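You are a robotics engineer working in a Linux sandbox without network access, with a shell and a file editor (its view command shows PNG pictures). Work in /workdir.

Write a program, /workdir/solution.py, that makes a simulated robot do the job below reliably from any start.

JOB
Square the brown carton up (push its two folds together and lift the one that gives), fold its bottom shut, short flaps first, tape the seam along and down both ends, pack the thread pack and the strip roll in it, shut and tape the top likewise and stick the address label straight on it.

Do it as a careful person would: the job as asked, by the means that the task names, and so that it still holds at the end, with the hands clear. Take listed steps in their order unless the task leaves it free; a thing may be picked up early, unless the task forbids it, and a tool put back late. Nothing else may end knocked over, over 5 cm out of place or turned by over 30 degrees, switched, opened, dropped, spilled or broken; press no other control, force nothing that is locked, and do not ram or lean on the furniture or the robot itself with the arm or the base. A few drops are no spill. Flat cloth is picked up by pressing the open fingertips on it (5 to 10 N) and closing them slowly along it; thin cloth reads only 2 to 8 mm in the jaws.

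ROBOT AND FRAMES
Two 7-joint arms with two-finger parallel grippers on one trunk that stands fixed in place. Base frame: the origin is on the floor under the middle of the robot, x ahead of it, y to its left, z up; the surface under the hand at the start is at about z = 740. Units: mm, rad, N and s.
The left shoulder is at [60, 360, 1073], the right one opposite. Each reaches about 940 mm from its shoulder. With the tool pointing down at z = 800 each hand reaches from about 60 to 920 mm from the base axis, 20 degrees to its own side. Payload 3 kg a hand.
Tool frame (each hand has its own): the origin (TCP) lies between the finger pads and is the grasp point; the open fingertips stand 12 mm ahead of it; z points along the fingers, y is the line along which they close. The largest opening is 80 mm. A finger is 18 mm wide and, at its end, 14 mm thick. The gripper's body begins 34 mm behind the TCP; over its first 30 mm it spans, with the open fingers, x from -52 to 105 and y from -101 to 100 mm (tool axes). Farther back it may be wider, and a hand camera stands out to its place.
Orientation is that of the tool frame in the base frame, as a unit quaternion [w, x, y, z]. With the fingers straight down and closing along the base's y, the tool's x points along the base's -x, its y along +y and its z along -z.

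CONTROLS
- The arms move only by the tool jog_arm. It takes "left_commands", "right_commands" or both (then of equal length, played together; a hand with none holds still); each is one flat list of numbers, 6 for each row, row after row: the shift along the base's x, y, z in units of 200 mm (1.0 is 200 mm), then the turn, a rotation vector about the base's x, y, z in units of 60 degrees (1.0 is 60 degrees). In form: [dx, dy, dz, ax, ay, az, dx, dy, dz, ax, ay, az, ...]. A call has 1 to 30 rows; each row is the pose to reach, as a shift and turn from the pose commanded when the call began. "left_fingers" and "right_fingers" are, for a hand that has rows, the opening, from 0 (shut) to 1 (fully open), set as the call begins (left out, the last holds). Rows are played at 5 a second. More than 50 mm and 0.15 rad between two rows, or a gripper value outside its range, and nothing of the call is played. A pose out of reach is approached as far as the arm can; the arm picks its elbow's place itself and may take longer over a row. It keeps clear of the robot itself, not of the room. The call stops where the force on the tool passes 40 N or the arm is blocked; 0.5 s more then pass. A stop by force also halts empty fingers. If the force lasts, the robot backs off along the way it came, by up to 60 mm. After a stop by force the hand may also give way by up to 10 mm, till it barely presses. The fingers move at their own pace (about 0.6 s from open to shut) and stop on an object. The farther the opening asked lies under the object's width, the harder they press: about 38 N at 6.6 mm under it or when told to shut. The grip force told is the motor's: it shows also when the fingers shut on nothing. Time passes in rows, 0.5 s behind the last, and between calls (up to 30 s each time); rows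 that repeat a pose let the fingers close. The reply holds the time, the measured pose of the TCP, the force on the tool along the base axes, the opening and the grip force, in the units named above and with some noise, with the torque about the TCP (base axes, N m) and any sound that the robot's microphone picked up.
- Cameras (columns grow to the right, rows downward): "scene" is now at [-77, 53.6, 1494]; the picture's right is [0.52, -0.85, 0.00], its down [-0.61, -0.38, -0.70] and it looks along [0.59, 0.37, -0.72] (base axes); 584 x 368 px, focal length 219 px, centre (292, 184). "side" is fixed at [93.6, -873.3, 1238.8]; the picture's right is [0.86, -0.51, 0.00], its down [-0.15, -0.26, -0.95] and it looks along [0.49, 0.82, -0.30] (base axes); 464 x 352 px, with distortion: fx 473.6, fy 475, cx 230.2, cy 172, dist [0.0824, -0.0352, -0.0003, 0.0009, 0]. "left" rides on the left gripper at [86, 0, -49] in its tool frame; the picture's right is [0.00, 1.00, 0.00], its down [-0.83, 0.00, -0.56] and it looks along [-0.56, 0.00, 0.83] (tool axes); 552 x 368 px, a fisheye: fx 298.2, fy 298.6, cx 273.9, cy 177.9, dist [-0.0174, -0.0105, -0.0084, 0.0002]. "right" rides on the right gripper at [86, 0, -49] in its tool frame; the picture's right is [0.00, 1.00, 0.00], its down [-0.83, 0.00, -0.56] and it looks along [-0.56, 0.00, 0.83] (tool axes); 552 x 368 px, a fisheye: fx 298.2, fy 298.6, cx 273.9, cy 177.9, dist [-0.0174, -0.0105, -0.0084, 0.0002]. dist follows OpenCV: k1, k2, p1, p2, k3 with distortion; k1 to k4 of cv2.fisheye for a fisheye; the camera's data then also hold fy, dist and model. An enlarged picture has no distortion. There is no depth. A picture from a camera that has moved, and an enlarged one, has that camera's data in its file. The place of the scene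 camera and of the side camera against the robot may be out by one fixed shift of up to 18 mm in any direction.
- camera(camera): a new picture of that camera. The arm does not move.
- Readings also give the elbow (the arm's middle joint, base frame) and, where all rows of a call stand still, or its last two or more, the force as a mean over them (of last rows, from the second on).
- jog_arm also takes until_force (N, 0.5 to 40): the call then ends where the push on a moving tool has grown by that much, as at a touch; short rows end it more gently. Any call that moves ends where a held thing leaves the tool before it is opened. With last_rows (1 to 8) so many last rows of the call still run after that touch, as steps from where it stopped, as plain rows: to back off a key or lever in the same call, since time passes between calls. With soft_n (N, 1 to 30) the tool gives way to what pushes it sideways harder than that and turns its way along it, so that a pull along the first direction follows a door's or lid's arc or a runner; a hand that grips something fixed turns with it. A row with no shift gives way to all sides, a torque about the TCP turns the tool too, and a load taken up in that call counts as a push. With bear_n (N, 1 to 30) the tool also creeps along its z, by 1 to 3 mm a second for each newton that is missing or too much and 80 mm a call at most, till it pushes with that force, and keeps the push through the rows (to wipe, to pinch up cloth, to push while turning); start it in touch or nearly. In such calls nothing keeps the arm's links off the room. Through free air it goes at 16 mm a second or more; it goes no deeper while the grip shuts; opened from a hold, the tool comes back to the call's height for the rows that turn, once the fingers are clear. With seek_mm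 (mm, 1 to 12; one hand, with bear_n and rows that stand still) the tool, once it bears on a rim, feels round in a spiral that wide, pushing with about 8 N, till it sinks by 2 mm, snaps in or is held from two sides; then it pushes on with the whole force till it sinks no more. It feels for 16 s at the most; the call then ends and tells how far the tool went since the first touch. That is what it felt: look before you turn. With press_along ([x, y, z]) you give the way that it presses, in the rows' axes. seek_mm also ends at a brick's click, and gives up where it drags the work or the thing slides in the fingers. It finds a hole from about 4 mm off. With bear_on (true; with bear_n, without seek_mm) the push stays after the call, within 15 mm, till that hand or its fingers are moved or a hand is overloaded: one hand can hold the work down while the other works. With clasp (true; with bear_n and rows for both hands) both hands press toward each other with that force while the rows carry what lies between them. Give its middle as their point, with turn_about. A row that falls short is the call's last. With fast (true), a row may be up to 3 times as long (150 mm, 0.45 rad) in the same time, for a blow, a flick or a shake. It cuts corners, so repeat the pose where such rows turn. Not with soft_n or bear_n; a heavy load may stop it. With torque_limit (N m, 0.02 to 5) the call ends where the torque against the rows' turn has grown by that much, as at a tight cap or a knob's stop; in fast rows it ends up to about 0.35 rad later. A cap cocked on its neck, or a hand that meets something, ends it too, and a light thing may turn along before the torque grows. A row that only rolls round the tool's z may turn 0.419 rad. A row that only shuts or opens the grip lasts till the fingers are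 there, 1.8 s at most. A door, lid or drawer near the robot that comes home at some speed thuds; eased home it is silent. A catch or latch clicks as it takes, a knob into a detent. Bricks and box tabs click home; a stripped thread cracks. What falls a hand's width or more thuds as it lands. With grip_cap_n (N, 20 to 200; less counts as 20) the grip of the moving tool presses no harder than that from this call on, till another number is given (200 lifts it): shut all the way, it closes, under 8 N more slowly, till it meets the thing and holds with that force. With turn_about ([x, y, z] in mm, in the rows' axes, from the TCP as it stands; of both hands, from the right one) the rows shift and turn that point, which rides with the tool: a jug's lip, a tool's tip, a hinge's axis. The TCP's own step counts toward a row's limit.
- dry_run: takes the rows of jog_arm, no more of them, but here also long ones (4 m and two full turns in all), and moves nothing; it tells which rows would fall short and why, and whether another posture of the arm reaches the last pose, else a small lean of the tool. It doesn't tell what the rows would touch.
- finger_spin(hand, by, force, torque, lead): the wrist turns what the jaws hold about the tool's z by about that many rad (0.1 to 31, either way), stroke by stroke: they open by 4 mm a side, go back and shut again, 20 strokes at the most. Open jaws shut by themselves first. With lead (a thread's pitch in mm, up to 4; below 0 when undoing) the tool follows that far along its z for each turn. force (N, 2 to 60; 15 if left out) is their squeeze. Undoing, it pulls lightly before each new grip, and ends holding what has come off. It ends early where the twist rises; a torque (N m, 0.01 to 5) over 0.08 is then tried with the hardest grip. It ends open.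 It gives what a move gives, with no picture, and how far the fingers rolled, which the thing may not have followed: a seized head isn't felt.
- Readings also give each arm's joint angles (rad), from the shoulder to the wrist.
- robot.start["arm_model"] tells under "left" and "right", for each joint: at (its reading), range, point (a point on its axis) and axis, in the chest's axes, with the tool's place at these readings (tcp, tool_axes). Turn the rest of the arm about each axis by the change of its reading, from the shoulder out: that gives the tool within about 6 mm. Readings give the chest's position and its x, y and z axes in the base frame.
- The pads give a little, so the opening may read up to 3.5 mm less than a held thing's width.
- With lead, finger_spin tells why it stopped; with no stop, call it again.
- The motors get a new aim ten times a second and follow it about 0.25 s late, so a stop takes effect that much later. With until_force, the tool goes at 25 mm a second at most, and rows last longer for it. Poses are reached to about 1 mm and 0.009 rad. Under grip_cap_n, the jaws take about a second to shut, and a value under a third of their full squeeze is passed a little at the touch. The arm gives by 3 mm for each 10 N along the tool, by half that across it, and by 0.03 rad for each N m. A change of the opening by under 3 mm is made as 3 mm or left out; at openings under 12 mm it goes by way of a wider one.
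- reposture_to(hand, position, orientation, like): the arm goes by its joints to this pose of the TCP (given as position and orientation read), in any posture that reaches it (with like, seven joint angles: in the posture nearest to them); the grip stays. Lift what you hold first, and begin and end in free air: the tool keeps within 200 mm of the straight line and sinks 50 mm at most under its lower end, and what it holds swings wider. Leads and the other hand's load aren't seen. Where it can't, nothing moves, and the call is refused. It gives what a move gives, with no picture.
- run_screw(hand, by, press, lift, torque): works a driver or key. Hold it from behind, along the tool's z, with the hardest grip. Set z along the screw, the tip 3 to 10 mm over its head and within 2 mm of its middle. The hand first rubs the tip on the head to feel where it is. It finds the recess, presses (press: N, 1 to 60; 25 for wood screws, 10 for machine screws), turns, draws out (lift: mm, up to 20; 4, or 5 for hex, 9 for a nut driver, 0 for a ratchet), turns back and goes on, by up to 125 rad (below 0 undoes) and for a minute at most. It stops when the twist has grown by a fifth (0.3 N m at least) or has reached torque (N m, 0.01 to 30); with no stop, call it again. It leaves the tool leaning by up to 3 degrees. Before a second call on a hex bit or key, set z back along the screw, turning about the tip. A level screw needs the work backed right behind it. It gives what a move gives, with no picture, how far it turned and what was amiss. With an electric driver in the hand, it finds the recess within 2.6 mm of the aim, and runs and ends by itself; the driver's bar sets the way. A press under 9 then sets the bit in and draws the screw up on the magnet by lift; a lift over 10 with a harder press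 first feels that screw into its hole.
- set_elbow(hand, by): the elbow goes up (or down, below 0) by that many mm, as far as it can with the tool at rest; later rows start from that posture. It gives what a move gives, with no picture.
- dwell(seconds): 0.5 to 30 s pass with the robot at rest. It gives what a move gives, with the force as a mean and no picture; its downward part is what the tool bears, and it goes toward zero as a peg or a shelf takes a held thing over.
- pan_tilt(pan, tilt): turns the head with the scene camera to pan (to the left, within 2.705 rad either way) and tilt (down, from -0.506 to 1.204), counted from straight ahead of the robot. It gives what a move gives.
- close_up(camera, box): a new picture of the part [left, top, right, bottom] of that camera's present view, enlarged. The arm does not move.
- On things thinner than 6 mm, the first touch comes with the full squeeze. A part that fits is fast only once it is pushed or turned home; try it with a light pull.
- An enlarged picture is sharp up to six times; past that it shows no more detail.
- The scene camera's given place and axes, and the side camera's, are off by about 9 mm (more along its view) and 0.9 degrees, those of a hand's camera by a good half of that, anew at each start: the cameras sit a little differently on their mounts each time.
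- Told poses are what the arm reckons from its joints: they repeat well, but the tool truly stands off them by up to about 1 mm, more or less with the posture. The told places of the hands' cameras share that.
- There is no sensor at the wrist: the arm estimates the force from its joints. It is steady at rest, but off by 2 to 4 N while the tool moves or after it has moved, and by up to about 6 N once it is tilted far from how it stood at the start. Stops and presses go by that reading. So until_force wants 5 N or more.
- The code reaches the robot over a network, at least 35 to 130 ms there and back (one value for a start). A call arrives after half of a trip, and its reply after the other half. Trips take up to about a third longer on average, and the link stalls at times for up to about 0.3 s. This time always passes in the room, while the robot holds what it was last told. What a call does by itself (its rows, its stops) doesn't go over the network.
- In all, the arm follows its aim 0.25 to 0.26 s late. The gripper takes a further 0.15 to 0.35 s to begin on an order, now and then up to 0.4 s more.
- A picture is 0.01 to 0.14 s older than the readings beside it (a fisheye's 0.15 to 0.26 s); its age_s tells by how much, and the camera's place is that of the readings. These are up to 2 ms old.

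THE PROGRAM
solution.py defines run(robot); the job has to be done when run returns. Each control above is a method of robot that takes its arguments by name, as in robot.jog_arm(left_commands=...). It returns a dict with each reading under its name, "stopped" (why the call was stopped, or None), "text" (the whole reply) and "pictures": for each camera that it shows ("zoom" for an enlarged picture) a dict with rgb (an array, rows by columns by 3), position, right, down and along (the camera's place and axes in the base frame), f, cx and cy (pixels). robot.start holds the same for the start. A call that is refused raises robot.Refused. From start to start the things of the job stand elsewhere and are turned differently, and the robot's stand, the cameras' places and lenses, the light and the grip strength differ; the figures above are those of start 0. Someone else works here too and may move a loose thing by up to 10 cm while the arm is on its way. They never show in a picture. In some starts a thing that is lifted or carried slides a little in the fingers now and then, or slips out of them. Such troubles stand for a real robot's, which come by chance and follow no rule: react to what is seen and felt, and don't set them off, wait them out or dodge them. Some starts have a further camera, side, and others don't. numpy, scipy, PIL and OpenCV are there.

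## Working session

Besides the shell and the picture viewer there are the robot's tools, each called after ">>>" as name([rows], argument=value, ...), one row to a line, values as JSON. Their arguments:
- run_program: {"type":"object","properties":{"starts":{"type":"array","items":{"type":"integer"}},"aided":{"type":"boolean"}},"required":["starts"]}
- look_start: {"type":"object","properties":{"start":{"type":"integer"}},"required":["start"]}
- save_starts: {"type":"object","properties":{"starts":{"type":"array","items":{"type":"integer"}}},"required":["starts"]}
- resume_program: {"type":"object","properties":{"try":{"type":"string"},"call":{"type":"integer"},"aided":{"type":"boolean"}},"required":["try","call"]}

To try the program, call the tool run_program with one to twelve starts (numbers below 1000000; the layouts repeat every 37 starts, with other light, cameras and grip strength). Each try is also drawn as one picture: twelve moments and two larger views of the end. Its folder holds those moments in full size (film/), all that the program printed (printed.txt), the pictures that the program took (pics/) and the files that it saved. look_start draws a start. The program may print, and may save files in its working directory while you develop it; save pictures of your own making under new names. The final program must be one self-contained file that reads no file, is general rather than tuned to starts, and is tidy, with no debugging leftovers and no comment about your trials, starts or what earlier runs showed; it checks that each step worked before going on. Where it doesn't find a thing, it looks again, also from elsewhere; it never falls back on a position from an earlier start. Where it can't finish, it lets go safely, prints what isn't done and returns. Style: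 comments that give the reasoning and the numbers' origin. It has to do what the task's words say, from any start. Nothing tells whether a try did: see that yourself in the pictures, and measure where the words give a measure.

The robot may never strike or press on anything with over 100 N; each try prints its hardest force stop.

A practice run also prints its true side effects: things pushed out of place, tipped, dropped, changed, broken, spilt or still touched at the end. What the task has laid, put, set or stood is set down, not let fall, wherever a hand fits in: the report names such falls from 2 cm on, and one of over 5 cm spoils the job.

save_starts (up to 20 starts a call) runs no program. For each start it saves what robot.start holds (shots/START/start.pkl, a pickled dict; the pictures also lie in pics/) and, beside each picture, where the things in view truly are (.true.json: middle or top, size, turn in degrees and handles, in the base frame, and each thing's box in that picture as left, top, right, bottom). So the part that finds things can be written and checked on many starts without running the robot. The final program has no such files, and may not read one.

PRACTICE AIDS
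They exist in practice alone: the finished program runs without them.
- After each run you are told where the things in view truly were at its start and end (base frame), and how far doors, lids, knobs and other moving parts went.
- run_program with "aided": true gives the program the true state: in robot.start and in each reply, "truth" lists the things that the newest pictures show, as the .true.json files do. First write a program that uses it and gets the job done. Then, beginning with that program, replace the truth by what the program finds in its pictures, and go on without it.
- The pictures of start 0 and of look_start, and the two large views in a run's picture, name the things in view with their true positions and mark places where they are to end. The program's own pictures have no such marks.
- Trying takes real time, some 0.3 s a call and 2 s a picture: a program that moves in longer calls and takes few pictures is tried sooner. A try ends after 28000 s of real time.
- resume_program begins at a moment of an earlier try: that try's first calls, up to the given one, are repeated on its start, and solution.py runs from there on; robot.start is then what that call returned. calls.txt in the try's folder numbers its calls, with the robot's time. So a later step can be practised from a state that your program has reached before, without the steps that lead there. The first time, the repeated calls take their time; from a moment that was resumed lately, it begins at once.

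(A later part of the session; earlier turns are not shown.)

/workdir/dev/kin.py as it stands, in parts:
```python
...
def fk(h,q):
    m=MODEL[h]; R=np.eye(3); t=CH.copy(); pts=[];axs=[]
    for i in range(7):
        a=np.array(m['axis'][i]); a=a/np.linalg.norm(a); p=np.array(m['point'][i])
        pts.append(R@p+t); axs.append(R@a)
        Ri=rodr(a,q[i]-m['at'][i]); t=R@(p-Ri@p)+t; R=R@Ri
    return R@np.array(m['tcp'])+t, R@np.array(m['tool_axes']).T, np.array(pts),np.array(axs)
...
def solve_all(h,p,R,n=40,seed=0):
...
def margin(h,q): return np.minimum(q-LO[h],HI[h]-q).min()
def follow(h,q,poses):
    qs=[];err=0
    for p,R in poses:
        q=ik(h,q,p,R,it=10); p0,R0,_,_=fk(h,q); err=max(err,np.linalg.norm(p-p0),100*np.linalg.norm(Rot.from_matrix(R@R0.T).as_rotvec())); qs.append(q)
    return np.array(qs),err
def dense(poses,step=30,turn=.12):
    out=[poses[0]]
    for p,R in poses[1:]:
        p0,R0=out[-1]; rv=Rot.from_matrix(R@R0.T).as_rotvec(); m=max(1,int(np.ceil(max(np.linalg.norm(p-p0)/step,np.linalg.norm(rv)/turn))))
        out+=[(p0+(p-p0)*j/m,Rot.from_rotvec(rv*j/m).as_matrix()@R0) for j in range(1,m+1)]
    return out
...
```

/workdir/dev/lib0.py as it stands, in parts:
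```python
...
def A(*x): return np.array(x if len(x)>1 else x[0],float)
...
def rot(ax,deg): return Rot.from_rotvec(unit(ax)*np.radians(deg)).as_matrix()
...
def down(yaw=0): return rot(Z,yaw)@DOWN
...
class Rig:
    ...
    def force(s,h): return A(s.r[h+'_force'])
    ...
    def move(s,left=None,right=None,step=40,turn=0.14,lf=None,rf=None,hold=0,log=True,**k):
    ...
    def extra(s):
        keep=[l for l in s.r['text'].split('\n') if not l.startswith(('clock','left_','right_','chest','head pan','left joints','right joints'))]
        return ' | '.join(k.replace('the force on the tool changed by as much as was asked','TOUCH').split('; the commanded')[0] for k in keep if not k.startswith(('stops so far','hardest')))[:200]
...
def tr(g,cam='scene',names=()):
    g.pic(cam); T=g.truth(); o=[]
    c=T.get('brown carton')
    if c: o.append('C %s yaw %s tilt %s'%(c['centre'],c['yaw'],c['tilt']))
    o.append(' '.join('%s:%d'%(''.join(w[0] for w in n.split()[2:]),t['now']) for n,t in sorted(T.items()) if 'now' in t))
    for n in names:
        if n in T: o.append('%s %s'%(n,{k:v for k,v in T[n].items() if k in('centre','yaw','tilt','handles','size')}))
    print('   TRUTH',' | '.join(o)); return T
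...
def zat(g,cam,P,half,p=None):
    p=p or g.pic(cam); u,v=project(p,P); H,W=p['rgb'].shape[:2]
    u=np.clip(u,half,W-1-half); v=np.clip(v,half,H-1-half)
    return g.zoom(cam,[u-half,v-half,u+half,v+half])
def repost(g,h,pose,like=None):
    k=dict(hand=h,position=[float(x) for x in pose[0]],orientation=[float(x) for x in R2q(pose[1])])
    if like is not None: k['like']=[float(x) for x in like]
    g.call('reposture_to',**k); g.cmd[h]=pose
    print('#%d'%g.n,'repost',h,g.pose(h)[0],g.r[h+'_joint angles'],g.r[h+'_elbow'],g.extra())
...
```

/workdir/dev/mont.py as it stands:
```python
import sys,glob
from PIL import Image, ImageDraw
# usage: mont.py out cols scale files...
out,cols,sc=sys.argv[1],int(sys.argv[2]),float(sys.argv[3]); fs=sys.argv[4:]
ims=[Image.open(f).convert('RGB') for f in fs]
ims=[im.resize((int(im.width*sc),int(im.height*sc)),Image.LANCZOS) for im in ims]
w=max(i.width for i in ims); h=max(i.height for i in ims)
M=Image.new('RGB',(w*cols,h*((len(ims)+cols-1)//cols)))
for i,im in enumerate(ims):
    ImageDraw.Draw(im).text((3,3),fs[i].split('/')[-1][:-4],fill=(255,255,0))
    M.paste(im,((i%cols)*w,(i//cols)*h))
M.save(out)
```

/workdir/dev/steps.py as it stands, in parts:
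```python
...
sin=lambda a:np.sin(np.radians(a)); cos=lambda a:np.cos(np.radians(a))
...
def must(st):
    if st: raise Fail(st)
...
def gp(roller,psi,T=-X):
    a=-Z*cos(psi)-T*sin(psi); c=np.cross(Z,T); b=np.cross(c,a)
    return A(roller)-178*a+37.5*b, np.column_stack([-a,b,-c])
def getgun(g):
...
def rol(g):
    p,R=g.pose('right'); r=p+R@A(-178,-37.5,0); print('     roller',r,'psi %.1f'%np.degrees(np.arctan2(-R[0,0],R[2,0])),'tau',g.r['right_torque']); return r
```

```bash
cd /workdir/dev; cat > t4.py <<'E'
from srch import *
from steps import gp
from multiprocessing import Pool
def job(a):
    cx,cy,top,yawT,p0,p1=a; T=rot(Z,yawT)@X; C=A(cx,cy,top)
    P=[gp(C-116*T-55*Z,p0,T),gp(C-90*T+12*Z,-15,T),gp(C+30*T+12*Z,12,T),gp(C+116*T+12*Z,45,T),gp(C+116*T-55*Z,p1,T)]
    o=str(a)+'\n'
    for p,R in P:
        S=[q for q in kin.solve_all('right',p,R,n=30) if kin.fk('right',q)[2][3,2]>950]
        S.sort(key=lambda q:-kin.margin('right',q))
        o+='   %s n=%d '%(p.round(),len(S))+' '.join('%s m%.2f e%s'%(q.round(1),kin.margin('right',q),kin.fk('right',q)[2][3].round()) for q in S[:2])+'\n'
    return o
J=[(cx,cy,top,yaw,-55,75) for cx,cy in((480,30),(560,-30)) for top in(835,) for yaw in(180,135,90)]
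for r in Pool(2).map(job,J): print(r)
print(kin.MODEL['right'])
E
time python3 t4.py; cat fitnull.py | head -40
```

```text
(480, 30, 835, 180, -55, 75)
   [763.  30. 851.] n=12 [0.2 1.2 0.2 1.1 1.6 1.3 1.8] m0.31 e[ 377. -289. 1107.] [0.1 1.2 0.3 1.1 1.5 1.2 1.8] m0.31 e[ 381. -305. 1102.]
   [ 652.   30. 1009.] n=12 [0.1 0.6 0.2 1.8 1.7 1.3 1. ] m1.10 e[ 296. -309. 1294.] [0.2 0.6 0.1 1.8 1.8 1.3 1. ] m1.09 e[ 291. -297. 1295.]
   [ 450.   30. 1029.] n=19 [-0.7  0.2  1.2  2.5  1.9  1.1  0.3] m0.58 e[ 191. -368. 1372.] [-0.7  0.2  1.2  2.5  1.9  1.1  0.3] m0.58 e[ 189. -364. 1373.]
   [265.  30. 999.] n=16 [ 1.2 -0.2 -0.4  2.9  2.3  1.2 -0.5] m0.14 e[  96. -363. 1398.] [ 1.1 -0.2 -0.3  2.9  2.3  1.2 -0.5] m0.14 e[  89. -357. 1398.]
   [202.  30. 862.] n=19 [-0.3  0.7  0.9  2.8  2.2  1.2 -1.7] m0.23 e[ 313. -365. 1279.] [ 0.2  0.5  0.6  2.8  2.3  1.5 -1.5] m0.19 e[ 247. -276. 1327.]

(480, 30, 835, 135, -55, 75)
   [ 680. -170.  851.] n=8 [-0.6  0.8  0.7  2.1  2.2  1.   0.9] m0.64 e[ 323. -466. 1235.] [-0.9  1.2  1.   2.   2.1  0.7  0.7] m0.55 e[ 310. -553. 1156.]
   [ 602.  -92. 1009.] n=9 [-1.   0.9  1.4  2.3  2.6  0.6 -0.2] m0.30 e[ 258. -536. 1264.] [-0.6  0.2  0.9  2.4  2.6  1.   0.4] m0.27 e[ 202. -374. 1367.]
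   [ 459.   51. 1029.] n=0 
   [328. 182. 999.] n=7 [ 2.   0.2 -0.8  2.4 -2.6  1.  -0.9] m0.27 e[  54. -214. 1365.] [ 1.3  0.2 -0.1  2.4 -2.6  1.1 -1. ] m0.23 e[ 102. -232. 1370.]
   [283. 227. 862.] n=15 [-0.7 -1.1  2.1  2.1 -2.2  0.7 -1. ] m0.63 e[-119. -108. 1179.] [-0.9 -0.9  2.3  2.2 -2.3  0.9 -1.1] m0.59 e[ -74. -103. 1225.]

(480, 30, 835, 90, -55, 75)
   [ 480. -253.  851.] n=10 [-1.2 -1.1  2.2  2.7 -2.2  1.   1.7] m0.30 e[  15.  -54. 1178.] [ 1.7  0.8 -0.9  2.8 -2.3  1.2  1.5] m0.27 e[  87.  -87. 1251.]
   [ 480. -142. 1009.] n=15 [-0.5 -0.4  1.3  2.8 -2.3  0.9  0.2] m0.27 e[   4. -236. 1370.] [-0.2 -0.2  0.9  2.8 -2.3  1.1  0. ] m0.25 e[  50. -290. 1392.]
   [ 480.   60. 1029.] n=17 [-1.  -0.4  2.   2.3 -1.9  1.  -0.7] m0.73 e[  43. -186. 1349.] [ 1.5  0.2 -0.4  2.3 -2.   1.2 -0.7] m0.71 e[ 108. -226. 1367.]
   [480. 245. 999.] n=12 [ 1.5  0.7 -0.3  1.7 -1.7  1.2 -1.5] m1.06 e[ 116. -107. 1272.] [ 1.1  0.6  0.1  1.7 -1.9  1.4 -1.5] m0.97 e[ 166. -128. 1276.]
   [480. 308. 862.] n=12 [ 1.1  1.1  0.2  1.3 -1.9  1.4 -2.1] m0.63 e[ 185.  -67. 1144.] [ 1.1  1.1  0.2  1.3 -2.   1.4 -2.1] m0.63 e[ 188.  -68. 1144.]

(560, -30, 835, 180, -55, 75)
   [843. -30. 851.] n=0 
   [ 732.  -30. 1009.] n=11 [0.1 0.7 0.1 1.5 1.7 1.4 1.1] m0.96 e[ 329. -316. 1253.] [ 0.3  0.7 -0.2  1.5  1.8  1.5  1.1] m0.95 e[ 322. -282. 1252.]
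   [ 530.  -30. 1029.] n=16 [-0.8  0.5  1.2  2.3  1.6  1.   0.4] m0.74 e[ 237. -435. 1337.] [-0.3  0.3  0.7  2.3  1.7  1.3  0.4] m0.73 e[ 213. -362. 1361.]
   [345. -30. 999.] n=23 [ 1.7 -0.4 -1.3  2.8  1.9  1.1 -0.5] m0.23 e[ 152. -438. 1377.] [ 1.2 -0.2 -0.7  2.8  2.   1.3 -0.4] m0.22 e[ 117. -369. 1395.]
   [282. -30. 862.] n=20 [-0.6  0.7  0.9  2.8  1.9  1.1 -1.5] m0.26 e[ 295. -438. 1286.] [-0.4  0.5  0.8  2.8  1.9  1.2 -1.5] m0.25 e[ 281. -387. 1312.]

(560, -30, 835, 135, -55, 75)
   [ 760. -230.  851.] n=8 [-0.5  0.9  0.6  1.8  2.1  1.   1.1] m0.80 e[ 338. -460. 1212.] [-0.9  1.2  1.   1.8  1.8  0.6  1. ] m0.49 e[ 319. -549. 1135.]
   [ 682. -152. 1009.] n=9 [-1.   0.8  1.3  2.1  2.3  0.6  0.1] m0.58 e[ 265. -527. 1265.] [-0.7  0.5  1.   2.2  2.3  0.8  0.4] m0.53 e[ 248. -441. 1328.]
   [ 539.   -9. 1029.] n=1 [-0.9  0.6  1.4  2.4  2.9  0.8 -0.6] m0.01 e[ 238. -449. 1332.]
   [408. 122. 999.] n=1 [ 1.9  0.2 -0.9  2.5 -2.9  1.  -0.8] m0.00 e[  83. -229. 1371.]
   [363. 167. 862.] n=10 [-0.9 -1.   2.1  2.3 -2.4  0.9 -0.8] m0.42 e[ -77.  -89. 1194.] [ 1.7  0.6 -0.5  2.3 -2.6  1.2 -1.2] m0.24 e[  67. -113. 1287.]

(560, -30, 835, 90, -55, 75)
   [ 560. -313.  851.] n=5 [ 1.5  1.  -1.   2.6 -2.5  1.2  1.7] m0.34 e[ 147.  -70. 1196.] [-1.7 -1.   2.2  2.6 -2.5  1.2  1.7] m0.33 e[ 156.  -78. 1208.]
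   [ 560. -202. 1009.] n=10 [-0.8 -0.1  1.3  2.7 -2.6  1.1  0.1] m0.24 e[ 102. -289. 1389.] [-0.4 -0.1  0.8  2.7 -2.6  1.1  0.1] m0.23 e[ 114. -316. 1392.]
   [ 560.    0. 1029.] n=17 [-1.1 -0.6  1.9  2.3 -2.   0.8 -0.5] m0.77 e[  52. -155. 1328.] [ 1.3  0.2 -0.5  2.3 -2.2  1.1 -0.7] m0.69 e[ 135. -237. 1367.]
   [560. 185. 999.] n=12 [ 1.3  0.6 -0.3  1.8 -1.9  1.1 -1.4] m1.01 e[ 149. -126. 1283.] [ 1.1  0.6 -0.   1.8 -2.   1.2 -1.5] m0.89 e[ 183. -147. 1288.]
   [560. 248. 862.] n=12 [ 1.   1.   0.1  1.4 -2.   1.3 -2. ] m0.71 e[ 212.  -87. 1168.] [ 1.   1.   0.1  1.4 -2.   1.3 -2. ] m0.70 e[ 222.  -92. 1167.]

{'at': [0.53337, -0.05079, 0.0747, 2.26212, 0.00419, 0.93026, 0.60301], 'range': [[-2.86234, 2.86234], [-1.72788, 1.72788], [-2.86234, 2.86234], [0.10472, 3.03687], [-2.86234, 2.86234], [-0.57596, 3.12414], [-3.64774, 2.07694]], 'point': [[60.0, -360.0, 0.0], [60.0, -360.0, 0.0], [46.2, -368.2, 315.6], [113.8, -321.1, 319.8], [407.3, -117.6, 156.4], [407.3, -117.6, 156.4], [479.7, -67.6, 49.4]], 'axis': [[0.0, 0.0, 1.0], [-0.5084, 0.8611, 0.0], [-0.0437, -0.0258, 0.9987], [-0.5712, 0.8208, -0.0038], [0.6594, 0.456, -0.5977], [-0.5691, 0.8223, -0.0005], [0.0001, -0.0005, -1.0]], 'slides': [False, False, False, False, False, False, False], 'tcp': [479.7, -67.6, -50.6], 'tool_axes': [[-1.0, -0.0025, -0.0001], [-0.0025, 1.0, -0.0005], [0.0001, -0.0005, -1.0]]}
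import sys,json; sys.path.insert(0,'/workdir/dev')
from kin import *
np.set_printoptions(precision=2,suppress=True,linewidth=170)
L=[json.loads(l) for l in open('/workdir/runs/006_start5/log.jsonl')]
h='right'; prev=None; out=[]
for e in L:
    if e['name']=='dry_run': continue
    q1=np.array(e['r'][h+'_joint angles'])
    if prev is not None and e['name']=='jog_arm':
        q=prev.copy(); p0,R0,_,_=fk(h,q); rows=np.array(e['args'][h+'_commands']).reshape(-1,6)
        for r in rows: q=ik(h,q,p0+r[:3]*200,Rot.from_rotvec(r[3:]*np.pi/3).as_matrix()@R0)
        n=null(h,q1); n*=np.sign(n[0])
        out.append((len(rows),q1,(q1-q)@n,n))
    prev=q1
for o in out[:32]: print(o[0],o[1],'dnull %.2f'%o[2],o[3])
real	0m5.672s
user	0m10.705s
sys	0m0.086s
```

```bash
cd /workdir/dev; cat > t4.py <<'E'
from srch import *
from steps import gp
from multiprocessing import Pool
def ev(h,poses,n=24):
    P=kin.dense(poses); res=[]
    for q in kin.solve_all(h,*P[0],n=n):
        qs,err=kin.follow(h,q,P)
        if err>2: continue
        pts=np.array([kin.fk(h,x)[2] for x in qs])
        if pts[:,3,2].min()<1000: continue
        res.append((min(kin.margin(h,x) for x in qs),qs[0],qs[-1],pts[0,3],pts[len(pts)//2,3],pts[-1,3]))
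    res.sort(key=lambda r:-r[0]); return res
def job(a):
    cx,cy,top,yawT,p0,p1=a; T=rot(Z,yawT)@X; C=A(cx,cy,top)
    P=[gp(C-116*T-55*Z,p0,T),gp(C-116*T+12*Z,p0,T),gp(C-90*T+12*Z,-15,T),gp(C+30*T+12*Z,12,T),gp(C+116*T+12*Z,45,T),gp(C+130*T+0*Z,p1,T),gp(C+116*T-55*Z,p1,T),gp(C+126*T-55*Z,35,T)]
    r=ev('right',P[::-1]); return str(a)+(' m %.2f end %s start %s el %s %s %s'%(r[0][0],r[0][1].round(1),r[0][2].round(1),r[0][5].round(),r[0][4].round(),r[0][3].round()) if r else ' none')
def job2(a):
    cx,cy,z,b=a; R=rot(Y,b)@down(180)
    r=ev('right',[(A(cx+140,cy,z+45),R),(A(cx+90,cy,z+60),R),(A(cx+50,cy,z+20),R)]); return str(a)+(' m %.2f %s %s el %s'%(r[0][0],r[0][1].round(1),r[0][2].round(1),r[0][3].round()) if r else ' none')
if __name__=='__main__':
  J=[(cx,cy,top,yaw,-55,75) for cx,cy in((480,40),(520,40),(560,40),(520,90)) for top in(904,835) for yaw in(90,80)]
  for r in Pool(2).map(job,J): print(r)
  for r in Pool(2).map(job2,[(cx,40,z,b) for cx in(480,540) for z in(902,834) for b in(30,45,60)]): print(r)
E
time python3 t4.py
```

```text
(480, 40, 904, 90, -55, 75) m 0.11 end [-1.1 -1.1  1.9  1.8 -1.1  0.6 -1.5] start [-1.5 -0.2  2.1  2.9 -2.6  1.4  1.1] el [ 127. -248. 1372.] [ -66. -111. 1243.] [ -18.  -65. 1190.]
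(480, 40, 904, 80, -55, 75) m 0.09 end [-1.2 -1.1  2.   1.6 -0.9  0.8 -1.6] start [-0.8 -0.8  1.8  2.9 -2.   0.8  1.2] el [ -46. -130. 1279.] [ -41. -109. 1255.] [  20.  -54. 1181.]
(480, 40, 835, 90, -55, 75) m 0.20 end [-1.1 -1.2  2.   1.7 -1.   0.6 -1.4] start [-1.3 -0.9  2.2  2.7 -2.2  1.1  1.5] el [  57.  -74. 1230.] [ -65.  -90. 1208.] [ -12.  -52. 1155.]
(480, 40, 835, 80, -55, 75) m 0.11 end [-1.3 -1.1  2.3  1.5 -1.1  0.9 -1.4] start [-1.3 -0.7  2.3  2.8 -2.   1.1  1.3] el [  50. -104. 1275.] [   8. -109. 1275.] [  55.  -50. 1176.]
(520, 40, 904, 90, -55, 75) m 0.22 end [-1.2 -1.1  1.9  1.7 -1.1  0.6 -1.4] start [-1.5 -0.4  2.   2.8 -2.6  1.2  1.2] el [ 122. -196. 1348.] [ -37.  -93. 1234.] [  12.  -56. 1183.]
(520, 40, 904, 80, -55, 75) m 0.19 end [-1.3 -1.2  2.   1.5 -0.9  0.8 -1.6] start [-1.  -0.8  1.8  2.8 -2.1  0.9  1.3] el [  -2. -114. 1279.] [ -15.  -91. 1243.] [  50.  -48. 1170.]
(520, 40, 835, 90, -55, 75) m 0.30 end [-1.2 -1.2  2.   1.7 -1.   0.6 -1.4] start [-1.4 -0.9  2.2  2.7 -2.3  1.1  1.5] el [  87.  -70. 1220.] [ -40.  -70. 1185.] [  15.  -44. 1142.]
(520, 40, 835, 80, -55, 75) m 0.18 end [-1.5 -1.1  2.3  1.5 -1.2  0.9 -1.5] start [-1.4 -0.7  2.3  2.7 -2.1  1.1  1.3] el [  87. -104. 1274.] [  40. -101. 1271.] [  87.  -49. 1168.]
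(560, 40, 904, 90, -55, 75) m 0.18 end [-1.3 -1.1  1.9  1.6 -1.1  0.5 -1.5] start [-1.6 -0.5  2.1  2.7 -2.6  1.2  1.2] el [ 133. -167. 1326.] [  -5.  -78. 1224.] [  45.  -50. 1175.]
(560, 40, 904, 80, -55, 75) none
(560, 40, 835, 90, -55, 75) m 0.30 end [ 1.8  1.2 -1.   1.6 -1.2  0.6 -1.3] start [ 1.5  0.8 -0.9  2.6 -2.5  1.2  1.4] el [ 146.  -96. 1246.] [  16.  -74. 1224.] [  64.  -44. 1157.]
(560, 40, 835, 80, -55, 75) none
(520, 90, 904, 90, -55, 75) m 0.31 end [-1.3 -1.2  2.   1.5 -1.   0.7 -1.6] start [-1.2 -0.7  2.   2.7 -2.4  1.   1.3] el [  59. -126. 1301.] [ -20.  -84. 1228.] [  37.  -47. 1164.]
(520, 90, 904, 80, -55, 75) none
(520, 90, 835, 90, -55, 75) m 0.23 end [ 1.1  0.9  0.   1.4 -1.9  1.3 -1.4] start [ 0.8  0.5 -0.2  2.7 -2.5  1.5  1. ] el [ 219. -217. 1320.] [ 162. -165. 1315.] [ 182.  -88. 1207.]
(520, 90, 835, 80, -55, 75) none
(480, 40, 902, 30) m 0.79 [ 0.6  0.9 -0.   0.9  0.3  1.7 -2.6] [ 0.6  0.6 -0.   1.5  0.3  1.4 -2.6] el [ 320. -203. 1193.]
(480, 40, 902, 45) none
(480, 40, 902, 60) none
(480, 40, 834, 30) m 0.73 [ 0.5  1.  -0.   1.   0.3  1.6 -2.7] [ 0.6  0.7 -0.   1.5  0.3  1.3 -2.7] el [ 326. -199. 1174.]
(480, 40, 834, 45) none
(480, 40, 834, 60) none
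(540, 40, 902, 30) none
(540, 40, 902, 45) none
(540, 40, 902, 60) none
(540, 40, 834, 30) none
(540, 40, 834, 45) none
(540, 40, 834, 60) none
real	0m10.132s
user	0m18.645s
sys	0m0.176s
```

```bash
cd /workdir; cat > solution.py <<'E'
import sys,time; sys.path.insert(0,'/workdir/dev')
from steps import *
def run(robot):
    g=Rig(robot)
    try:
        g.cmd['left']=(A(455,-1,911),down(0))
        getgun(g)
        repost(g,'right',gp((670,-200,960),-25),[0.45,1.0,-0.4,1.3,2,1.57,1.4])
        g.move(right=gp((670,-2,940),-35),log=False)
        g.move(right=gp((655,-2,822),-35),step=20,log=False); g.move(left=((455,-1,909),None),hold=1,log=False)
        print('RESUME',g.n)
        xf=625.5; y=-2
        for d in(-10,-5,-2,0,2,4):
            g.move(right=gp((xf+12-d,y,822),-35),step=3,hold=3); rol(g); print('      left',g.force('left'))
        z=822
        for d in(4,8,12):
            g.move(right=gp((xf+12-d,y,z),-35),step=3,hold=3); rol(g); print('      left',g.force('left'))
            z+=25
            g.move(right=gp((xf+12-d,y,z),-35),step=5,hold=3); rol(g); print('      left',g.force('left')); zat(g,'side',A(630,0,860),45); tr(g)
        g.move(right=gp((xf+40,y,z+20),-35),step=5,hold=3); rol(g); zat(g,'side',A(630,0,860),45)
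    except Fail as e: print('FAIL',e)
E
```

```text
(no output)
```

>>> resume_program(try="036_start5", call=146, aided=true)

```text
start 5: the program ran to its end; ended at 268 s after 35 calls; force stops 0; side effects: swap carton back bottom is still touched; swap carton front bottom is still touched; swap gun is still touched; picture: runs/043_start5/film.png
truly, at the start (base frame, mm): brown carton middle [635.0, 34.0, 742.0], turned -87.0 degrees; thread pack middle [660.0, 242.0, 765.0], turned -135.0 degrees; brown carton inside top [595.0, 32.0, 813.0], turned -87.0 degrees; strip roll middle [649.0, 352.0, 765.0], turned -31.0 degrees; address label middle [835.0, 250.0, 815.0], turned -98.0 degrees; brown carton back wall middle [643.0, -106.0, 751.0], turned to 178.0 degrees (shut 90.0, open 0.0); brown carton right wall middle [644.0, -136.0, 744.0], turned to 2.0 degrees (shut 90.0, open 0.0); brown carton back bottom flap middle [562.0, -111.0, 751.0], turned to 0.0 degrees (shut 90.0, open 0.0); brown carton back top flap middle [724.0, -101.0, 751.0], turned to 0.0 degrees (shut 90.0, open 0.0); brown carton right bottom flap middle [567.0, -140.0, 744.0], turned to -0.0 degrees (shut 90.0, open 0.0); brown carton right top flap middle [722.0, -132.0, 744.0], turned to -0.0 degrees (shut 90.0, open 0.0); brown carton front bottom flap middle [554.0, 29.0, 742.0], turned to 0.0 degrees (shut 90.0, open 0.0); brown carton front top flap middle [716.0, 38.0, 742.0], turned to 0.0 degrees (shut 90.0, open 0.0); brown carton left wall middle [633.0, 64.0, 748.0], turned to 2.0 degrees (shut 90.0, open 0.0); brown carton left bottom flap middle [556.0, 59.0, 748.0], turned to 0.0 degrees (shut 90.0, open 0.0); brown carton left top flap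 middle [710.0, 68.0, 748.0], turned to 0.0 degrees (shut 90.0, open 0.0)
truly, at the end (base frame, mm): brown carton middle [523.0, 69.0, 856.0], turned -180.0 degrees; thread pack middle [660.0, 242.0, 765.0], turned -135.0 degrees; brown carton inside top [523.0, -3.0, 896.0], turned -180.0 degrees; strip roll middle [649.0, 352.0, 765.0], turned -31.0 degrees; address label middle [835.0, 250.0, 815.0], turned -98.0 degrees; brown carton right bottom flap middle [456.0, -3.0, 895.0], turned to 94.6 degrees (shut 90.0, open 0.0); red tape gun middle [790.0, 0.0, 1001.0], turned 180.0 degrees; brown carton right wall middle [420.0, -3.0, 856.0], turned to 88.9 degrees (shut 90.0, open 0.0); brown carton back bottom flap middle [521.0, -39.0, 902.0], turned to 90.6 degrees (shut 90.0, open 0.0); brown carton front bottom flap middle [523.0, 34.0, 902.0], turned to 90.7 degrees (shut 90.0, open 0.0); brown carton back wall middle [521.0, -74.0, 856.0], turned to 91.1 degrees (shut 90.0, open 0.0); brown carton left bottom flap middle [588.0, -2.0, 894.0], turned to 97.5 degrees (shut 90.0, open 0.0); brown carton right top flap middle [420.0, -3.0, 779.0], turned to -0.0 degrees (shut 90.0, open 0.0); brown carton back top flap middle [521.0, -74.0, 775.0], turned to 1.3 degrees (shut 90.0, open 0.0); brown carton left wall middle [624.0, -2.0, 856.0], turned to 88.9 degrees (shut 90.0, open 0.0); brown carton left top flap middle [624.0, -2.0, 779.0], turned to 0.1 degrees (shut 90.0, open 0.0)
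truly, parts that move: brown carton back wall turns from 90 (shut) to 0 (open) degrees: 178 at the start, 91.1 to 178 on the way, 91.1 at the end; brown carton right wall turns from 90 (shut) to 0 (open) degrees: 2 at the start, 2 to 88.9 on the way, 88.9 at the end; brown carton back bottom flap turns from 90 (shut) to 0 (open) degrees: 0 at the start, 0 to 90.6 on the way, 90.6 at the end; brown carton back top flap turns from 90 (shut) to 0 (open) degrees: 0 at the start, 0 to 1.3 on the way, 1.3 at the end; brown carton right bottom flap turns from 90 (shut) to 0 (open) degrees: -0 at the start, -0 to 94.6 on the way, 94.6 at the end; brown carton right top flap turns from 90 (shut) to 0 (open) degrees: -0 at the start, -0 to -0 on the way, -0 at the end; brown carton front bottom flap turns from 90 (shut) to 0 (open) degrees: 0 at the start, 0 to 90.7 on the way, 90.7 at the end; brown carton front top flap turns from 90 (shut) to 0 (open) degrees: 0 at the start, 0 to 0 on the way, 0 at the end
22.1 ey -257.1 
     roller [642.5  -1.8 822.3] psi -35.1 tau [0.03, 0.05, 0.3]
      left [-1.1  2.1 14.9]
#14 248.1 r [772.1  -1.7 946.9] err [-0.2  0.3  0.6] F [-1.4 -0.4 -3.1] op 22.1 ey -257.0 
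     roller [639.1  -1.8 822.8] psi -35.1 tau [0.07, 0.08, -0.02]
      left [-1.3  2.  14.7]
#15 249.5 r [770.2  -2.  946.1] err [-0.1  0.  -0.2] F [ 0.6 -1.3 -4.7] op 22.1 ey -257.0 
     roller [637.2  -2.1 822. ] psi -35.1 tau [0.2, 0.03, 0.18]
      left [-1.3  2.  14.7]
#16 250.9 r [768.   -2.  946.6] err [-0.3  0.   0.3] F [-0.9 -0.7 -5.2] op 22.1 ey -256.1 
     roller [635.   -2.1 822.5] psi -35.1 tau [0.27, 0.02, 0.02]
      left [-1.3  2.2 14.8]
#17 252.3 r [766.7  -2.2 946.3] err [ 0.4 -0.2  0. ] F [ 1.8 -0.3 -2.7] op 22.1 ey -253.0 
     roller [634.5  -2.3 821.4] psi -34.7 tau [0.06, -0.16, 0.08]
      left [-1.3  1.6 14.9]
#18 253.8 r [766.7  -2.2 946.3] err [ 0.4 -0.2  0. ] F [ 1.7 -0.4 -2.9] op 22.1 ey -253.0 
     roller [634.5  -2.3 821.4] psi -34.7 tau [0.08, -0.18, 0.06]
      left [-1.2  1.6 14.7]
#19 256.0 r [766.9  -1.9 971.2] err [ 0.6  0.1 -0.1] F [ 1.8 -1.4 -3.6] op 22.1 ey -254.0 
     roller [634.7  -2.  846.3] psi -34.7 tau [0.06, -0.2, 0.13]
      left [-1.3  1.6 14.9]
   TRUTH C [523.0, 69.0, 856.0] yaw -180.0 tilt 90 | bbf:90 btf:0 bw:91 fbf:90 lbf:97 ltf:0 lw:88 rbf:94 rtf:0 rw:88
#23 258.0 r [764.4  -3.1 972.1] err [ 2.1 -1.1  0.8] F [ 5.5 -0.3 -2.6] op 22.1 ey -254.0 
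     roller [634.6  -2.7 844.7] psi -33.6 tau [0.03, -0.77, -0.03]
      left [-1.6  1.7 15. ]
#24 260.2 r [764.2  -2.5 996.9] err [ 1.9 -0.5  0.6] F [ 5.2 -1.2 -3.4] op 22.1 ey -255.9 heard: rip
     roller [634.   -2.6 869.9] psi -33.8 tau [0.01, -0.71, 0.02]
      left [-1.6  1.7 14.9]
   TRUTH C [523.0, 69.0, 856.0] yaw -180.0 tilt 90 | bbf:90 btf:0 bw:91 fbf:90 lbf:97 ltf:0 lw:88 rbf:94 rtf:0 rw:88
#28 262.2 r [760.7  -3.1 996.7] err [ 2.4 -1.1  0.4] F [ 7.4 -0.4 -2.2] op 22.2 ey -255.9 heard: rip
     roller [631.6  -2.5 868.6] psi -33.3 tau [0.01, -0.97, -0.03]
      left [-2.5  2.  15.2]
#29 264.4 r [ 760.4   -3.3 1021.6] err [ 2.1 -1.3  0.3] F [ 6.3 -0.6 -3. ] op 22.3 ey -257.9 heard: rip
     roller [631.1  -3.  893.7] psi -33.4 tau [-0.1, -0.85, 0.07]
      left [-3.9  2.6 15.8]
   TRUTH C [523.0, 69.0, 856.0] yaw -180.0 tilt 90 | bbf:90 btf:1 bw:91 fbf:90 lbf:97 ltf:0 lw:88 rbf:94 rtf:0 rw:88
#33 267.8 r [ 797.8   -1.7 1041.3] err [-0.5  0.3  0. ] F [-0.2 -1.5 -3.5] op 22.1 ey -260.9 
     roller [664.8  -1.8 917.2] psi -35.1 tau [-0.04, 0.08, 0.12]
```

```bash
cd /workdir; ls runs/043_start5/pics; python3 dev/mont.py dev/m.png 4 1 runs/043_start5/pics/*_zoom.png
```

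```text
184_side.json
184_side.png
185_side.json
185_side.png
206_side.json
206_side.png
207_zoom.json
207_zoom.png
208_scene.json
208_scene.png
211_side.json
211_side.png
212_zoom.json
212_zoom.png
213_scene.json
213_scene.png
216_side.json
216_side.png
217_zoom.json
217_zoom.png
218_scene.json
218_scene.png
220_side.json
220_side.png
221_zoom.json
221_zoom.png
```

View /workdir/dev/m.png

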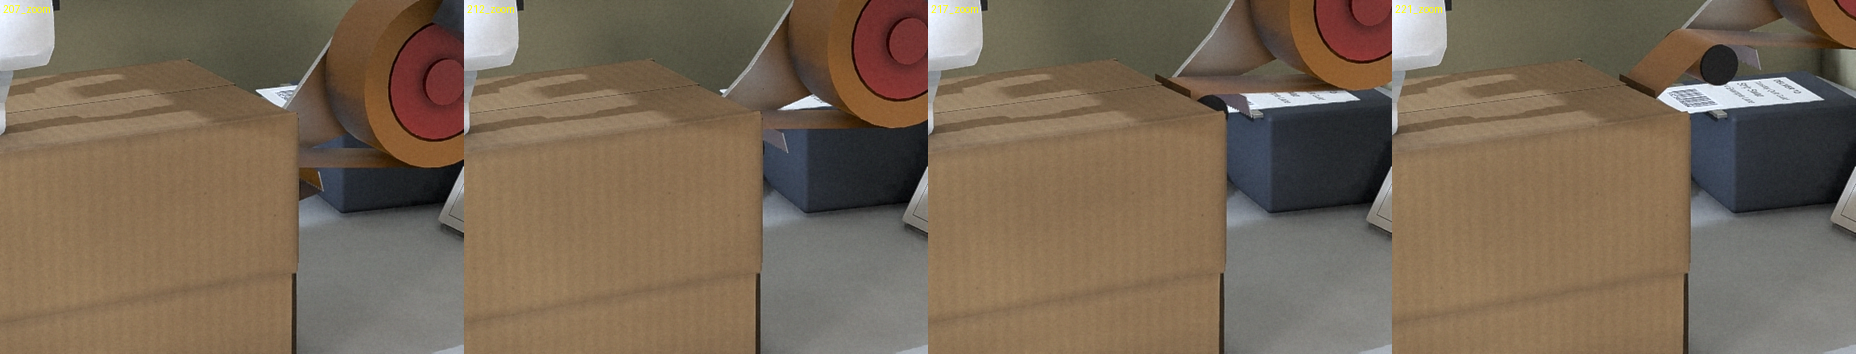

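```bash
cd /workdir; cat >> dev/steps.py <<'E'
class Tape:
    def __init__(s,g,cx,cy,zt): s.g=g; s.cx,s.cy,s.zt=cx,cy,zt; s.L=178.; s.heard=''
    def nominal(s,t):
        """t: (phi, run). phi -90 far wall, 0 top, 90 near wall"""
        phi,run=t; n=A(-sin(phi),0,cos(phi))
        if phi==0: return A(s.cx-run,s.cy,s.zt+12),n
        c=A(s.cx-np.sign(phi)*99.5,s.cy,s.zt-4.5)
        return c+16*n-Z*run,n
    def pose(s,t,psi,f):
        P,n=s.nominal(t); p,R=gp(P,psi); p=p+R[:,0]*(s.L-178); F=f*n
        return p-0.3*F, Rot.from_rotvec(-0.04*np.cross(P-p,F)/1000).as_matrix()@R
    def resid(s,t):
        p,R=s.g.pose('right'); P,n=s.nominal(t); return n@(p+R@A(-s.L,-37.5,0)-P)
    def go(s,*ws,step=5):
        st=s.g.move(right=[s.pose(*w) for w in ws],step=step,turn=.05,hold=1,log=False); r=s.resid(ws[-1][0]); g=s.g
        print('#%d'%g.n,ws[-1],'res %.1f'%r,'cx %.1f L %.1f'%(s.cx,s.L),'F',g.force('right'),'tau',g.r['right_torque'][1],'op',g.r['right_opening'],g.extra())
        must(st); return r
E
cat > solution.py <<'E'
import sys,time; sys.path.insert(0,'/workdir/dev')
from steps import *
def run(robot):
    g=Rig(robot)
    try:
        g.cmd['left']=(A(455,-1,909),down(0)); g.cmd['right']=gp((655,-2,822),-35)
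        t=Tape(g,524,-2,903.75)
        g.move(right=gp((655,-2,850),-38),step=10)
        for i in range(6):
            r=t.go(((-90,48),-38,6),step=3); t.cx+=r
            if abs(r)<1: break
        t.cx+=.5*t.go(((-90,24),-38,6))
        t.cx+=.5*t.go(((-90,2),-38,6))
        t.go(((-90,0),-38,6),((-60,0),-34,7),((-30,0),-26,7),((-1,0),-20,7),((0,-80),-15,7),step=3); zat(g,'side',A(620,0,890),40)
        g.move(left=[((455,-1,935),None)],step=5)
        g.move(left=[((455,0,1000),None),((455,230,1030),None)],log=False); tr(g)
        for run,psi,f in((-55,5,10),(-10,12,10),(40,12,10),(70,25,9),(95,45,6)):
            r=t.go(((0,run),psi,f),step=6)
            if psi<20: t.L+=.6*r; t.cx-=.6*r*sin(38)
        tr(g)
        g.move(left=[((600,200,1000),None),((600,-1,980),None),((600,-1,930),None)],log=False)
        g.move(left=((600,-1,908),None),step=4,hold=1); tr(g)
        print('RESUME',g.n,t.cx,t.L)
        t.go(((1,0),48,6),((30,0),55,7),step=3); zat(g,'side',A(410,0,880),40)
        t.go(((60,0),60,7),step=3)
        t.cx-=.5*t.go(((90,0),62,6),((90,4),62,6),step=3); zat(g,'side',A(410,0,880),40)
        t.cx-=.5*t.go(((90,25),58,6))
        t.cx-=.5*t.go(((90,50),51,5.5)); tr(g); zat(g,'side',A(410,0,880),40)
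        print('RESUME',g.n,t.cx,t.L)
        for psi in(46,42,38,34,30):
            t.go(((90,50),psi,3)); 
            if 'snap' in g.r['text']: break
        zat(g,'side',A(410,0,880),40)
        g.move(right=gp((385,-2,850),psi),step=4,hold=1); zat(g,'side',A(410,0,880),40); zat(g,'scene',A(410,0,880),30); tr(g)
    except Fail as e: print('FAIL',e)
E
grep -n "" runs/043_start5/calls.txt | sed -n 185,200p
```

```text
(no output)
```

```bash
cd /workdir; head -5 runs/043_start5/printed.txt | cut -c1-200; grep RESUME runs/043_start5/printed.txt; sed -n 144,162p runs/043_start5/calls.txt | cut -c1-150
```

```text
   TRUTH C [523.0, 70.0, 856.0] yaw -180.0 tilt 90 | bbf:89 btf:0 bw:91 fbf:89 lbf:97 ltf:0 lw:88 rbf:94 rtf:0 rw:88 | red tape gun {'centre': [636.0, -409.0, 769.0], 'size': [307.0, 125.0, 58.0], 'ya
#3 repost right [ 615.1 -443.7  920.2] [-1.042, 0.4, 0.913, 2.152, -0.447, 0.787, -0.456] [202.1, -472.9, 1344.7] 
#6 229.5 r [ 614.3 -443.9  770.2] err [-0.6 -0.   0.2] F [0.8 0.4 2.1] op 22.1 ey -511.9 
#7 232.9 r [ 614.2 -443.7 1069.7] err [-0.7  0.2 -0.3] F [ 0.7 -0.4 -1.9] op 22.1 ey -395.0 
#8 repost right [ 779.2 -200.  1104.7] [0.234, 0.754, -0.456, 1.372, 1.791, 1.813, 1.513] [331.1, -333.0, 1252.9] 
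RESUME 11
144 219.7 s jog_arm
145 219.8 s camera
146 220.0 s camera
147 220.1 s camera
148 221.5 s jog_arm
149 224.6 s reposture_to
150 225.8 s jog_arm
151 227.4 s jog_arm
152 229.5 s jog_arm
153 232.9 s jog_arm
154 238.2 s reposture_to
155 240.4 s jog_arm
156 242.2 s jog_arm
157 243.2 s jog_arm
158 245.0 s jog_arm
159 246.7 s jog_arm
160 248.1 s jog_arm
161 249.5 s jog_arm
162 250.9 s jog_arm
```

>>> resume_program(try="043_start5", call=157, aided=true)

```text
start 5: the program ran to its end; ended at 311 s after 46 calls; force stops 0; side effects: swap carton right top is still touched; swap carton front top is still touched; swap gun is still touched; picture: runs/044_start5/film.png
truly, at the start (base frame, mm): brown carton middle [635.0, 34.0, 742.0], turned -87.0 degrees; thread pack middle [660.0, 242.0, 765.0], turned -135.0 degrees; brown carton inside top [595.0, 32.0, 813.0], turned -87.0 degrees; strip roll middle [649.0, 352.0, 765.0], turned -31.0 degrees; address label middle [835.0, 250.0, 815.0], turned -98.0 degrees; brown carton back wall middle [643.0, -106.0, 751.0], turned to 178.0 degrees (shut 90.0, open 0.0); brown carton right wall middle [644.0, -136.0, 744.0], turned to 2.0 degrees (shut 90.0, open 0.0); brown carton back bottom flap middle [562.0, -111.0, 751.0], turned to 0.0 degrees (shut 90.0, open 0.0); brown carton back top flap middle [724.0, -101.0, 751.0], turned to 0.0 degrees (shut 90.0, open 0.0); brown carton right bottom flap middle [567.0, -140.0, 744.0], turned to -0.0 degrees (shut 90.0, open 0.0); brown carton right top flap middle [722.0, -132.0, 744.0], turned to -0.0 degrees (shut 90.0, open 0.0); brown carton front bottom flap middle [554.0, 29.0, 742.0], turned to 0.0 degrees (shut 90.0, open 0.0); brown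 carton front top flap middle [716.0, 38.0, 742.0], turned to 0.0 degrees (shut 90.0, open 0.0); brown carton left wall middle [633.0, 64.0, 748.0], turned to 2.0 degrees (shut 90.0, open 0.0); brown carton left bottom flap middle [556.0, 59.0, 748.0], turned to 0.0 degrees (shut 90.0, open 0.0); brown carton left top flap middle [710.0, 68.0, 748.0], turned to 0.0 degrees (shut 90.0, open 0.0)
truly, at the end (base frame, mm): brown carton middle [252.0, 67.0, 855.0], turned -171.0 degrees; thread pack middle [660.0, 242.0, 765.0], turned -135.0 degrees; brown carton inside top [262.0, -4.0, 895.0], turned -171.0 degrees; strip roll middle [649.0, 352.0, 765.0], turned -31.0 degrees; address label middle [835.0, 250.0, 815.0], turned -98.0 degrees; red tape gun middle [364.0, 0.0, 998.0], turned 0.0 degrees; brown carton left bottom flap middle [329.0, 5.0, 895.0], turned to 97.3 degrees (shut 90.0, open 0.0); brown carton back bottom flap middle [269.0, -40.0, 901.0], turned to 90.5 degrees (shut 90.0, open 0.0); brown carton front bottom flap middle [256.0, 31.0, 901.0], turned to 90.5 degrees (shut 90.0, open 0.0); brown carton left wall middle [365.0, 11.0, 859.0], turned to 90.7 degrees (shut 90.0, open 0.0); brown carton right bottom flap middle [197.0, -14.0, 893.0], turned to 94.4 degrees (shut 90.0, open 0.0); brown carton back wall middle [276.0, -75.0, 856.0], turned to 89.3 degrees (shut 90.0, open 0.0); brown carton right wall middle [163.0, -20.0, 853.0], turned to 90.7 degrees (shut 90.0, open 0.0); brown carton left top flap middle [367.0, 11.0, 781.0], turned to 0.1 degrees (shut 90.0, open 0.0); brown carton back top flap middle [278.0, -75.0, 775.0], turned to 0.3 degrees (shut 90.0, open 0.0); brown carton right top flap middle [166.0, -19.0, 775.0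], turned to 0.7 degrees (shut 90.0, open 0.0)
truly, parts that move: brown carton back wall turns from 90 (shut) to 0 (open) degrees: 178 at the start, 89.3 to 178 on the way, 89.3 at the end; brown carton right wall turns from 90 (shut) to 0 (open) degrees: 2 at the start, 2 to 90.7 on the way, 90.7 at the end; brown carton back bottom flap turns from 90 (shut) to 0 (open) degrees: 0 at the start, 0 to 90.6 on the way, 90.5 at the end; brown carton back top flap turns from 90 (shut) to 0 (open) degrees: 0 at the start, 0 to 1.1 on the way, 0.3 at the end; brown carton right bottom flap turns from 90 (shut) to 0 (open) degrees: -0 at the start, -0 to 94.8 on the way, 94.4 at the end; brown carton right top flap turns from 90 (shut) to 0 (open) degrees: -0 at the start, -0 to 0.7 on the way, 0.7 at the end; brown carton front bottom flap turns from 90 (shut) to 0 (open) degrees: 0 at the start, 0 to 90.7 on the way, 90.5 at the end; brown carton front top flap turns from 90 (shut) to 0 (open) degrees: 0 at the start, 0 to 0 on the way, 0 at the end
(-90, 24), -38, 6) res -0.3 cx 518.8 L 178.0 F [ 5.7  0.6 -5.1] tau -0.68 op 22.1 heard: rip
#5 ((-90, 2), -38, 6) res -0.2 cx 518.7 L 178.0 F [ 5.8 -0.3 -3.2] tau -0.69 op 22.1 heard: rip
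#7 ((0, -80), -15, 7) res -1.0 cx 518.5 L 178.0 F [9.9 0.7 7.7] tau -1.24 op 23.1 
#10 263.0 l [454.7  -0.7 934.8] err [-0.3  0.3 -0.2] F [ 0.5  1.8 -0.4] op 60.0 ey 282.1 
   TRUTH C [483.0, 68.0, 856.0] yaw 178.0 tilt 90 | bbf:90 btf:1 bw:89 fbf:90 lbf:97 ltf:0 lw:90 rbf:94 rtf:0 rw:90
#13 ((0, -55), 5, 10) res -2.9 cx 518.5 L 178.0 F [-1.7 -0.7 -1. ] tau 0.28 op 22.1 
#14 ((0, -10), 12, 10) res -2.9 cx 519.6 L 176.2 F [ 1.7 -0.7 -2. ] tau 0.24 op 22.1 
#15 ((0, 40), 12, 10) res -3.3 cx 520.7 L 174.5 F [ 0.4  0.1 -4.7] tau 0.2 op 22.1 
#16 ((0, 70), 25, 9) res -3.1 cx 521.9 L 172.5 F [-0.4  1.  -2.6] tau 0.26 op 22.1 
#17 ((0, 95), 45, 6) res -4.7 cx 521.9 L 172.5 F [-1.2  0.8 -3.6] tau 0.24 op 22.1 
   TRUTH C [324.0, 70.0, 856.0] yaw 179.0 tilt 90 | bbf:90 btf:1 bw:89 fbf:90 lbf:97 ltf:0 lw:90 rbf:94 rtf:0 rw:90
#20 287.4 l [599.7  -0.7 907.8] err [-0.3  0.3 -0.2] F [ 0.5 -1.5  1.4] op 60.0 ey 249.0 
   TRUTH C [324.0, 70.0, 856.0] yaw 179.0 tilt 90 | bbf:90 btf:1 bw:89 fbf:90 lbf:97 ltf:0 lw:90 rbf:94 rtf:0 rw:90
RESUME 21 521.9403324021695 172.49031159645793
#22 ((30, 0), 55, 7) res -2.9 cx 521.9 L 172.5 F [-0.1 -0.1 -1.6] tau 0.1 op 22.1 
#25 ((60, 0), 60, 7) res -2.4 cx 521.9 L 172.5 F [ 0.5 -0.1 -2.5] tau 0.43 op 22.1 
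#26 ((90, 4), 62, 6) res -4.8 cx 521.9 L 172.5 F [ 0.9  0.5 -2.1] tau 0.42 op 22.1 
#29 ((90, 25), 58, 6) res -6.6 cx 524.4 L 172.5 F [0.6 0.4 3.6] tau 0.09 op 22.1 heard: snap
#30 ((90, 50), 51, 5.5) res -7.0 cx 527.6 L 172.5 F [-3.4 -2.9 23.5] tau 0.3 op 22.8 
   TRUTH C [283.0, 69.0, 856.0] yaw -176.0 tilt 90 | bbf:90 btf:0 bw:89 fbf:90 lbf:97 ltf:0 lw:90 rbf:94 rtf:0 rw:90
RESUME 33 531.1621396233481 172.49031159645793
#34 ((90, 50), 46, 3) res -3.6 cx 531.2 L 172.5 F [-1.8 -0.3 -3.8] tau 0.38 op 22.1 
#35 ((90, 50), 42, 3) res -4.3 cx 531.2 L 172.5 F [-1.   0.7 -4.2] tau 0.34 op 22.1 
#36 ((90, 50), 38, 3) res -4.2 cx 531.2 L 172.5 F [-0.1  0.4 -4.8] tau 0.31 op 22.1 
#37 ((90, 50), 34, 3) res -4.0 cx 531.2 L 172.5 F [-2.3  0.3 -2.4] tau 0.34 op 22.1 
#38 ((90, 50), 30, 3) res -4.9 cx 531.2 L 172.5 F [-2.4  0.1 -2.2] tau 0.27 op 22.1 
#41 310.6 r [ 329.    -1.9 1022.9] err [ 0.5  0.1 -0. ] F [ 1.8  0.5 -1.9] op 22.1 ey -360.1 
   TRUTH C [252.0, 67.0, 855.0] yaw -171.0 tilt 90 | bbf:90 btf:0 bw:89 fbf:90 lbf:97 ltf:0 lw:90 rbf:94 rtf:0 rw:90
```

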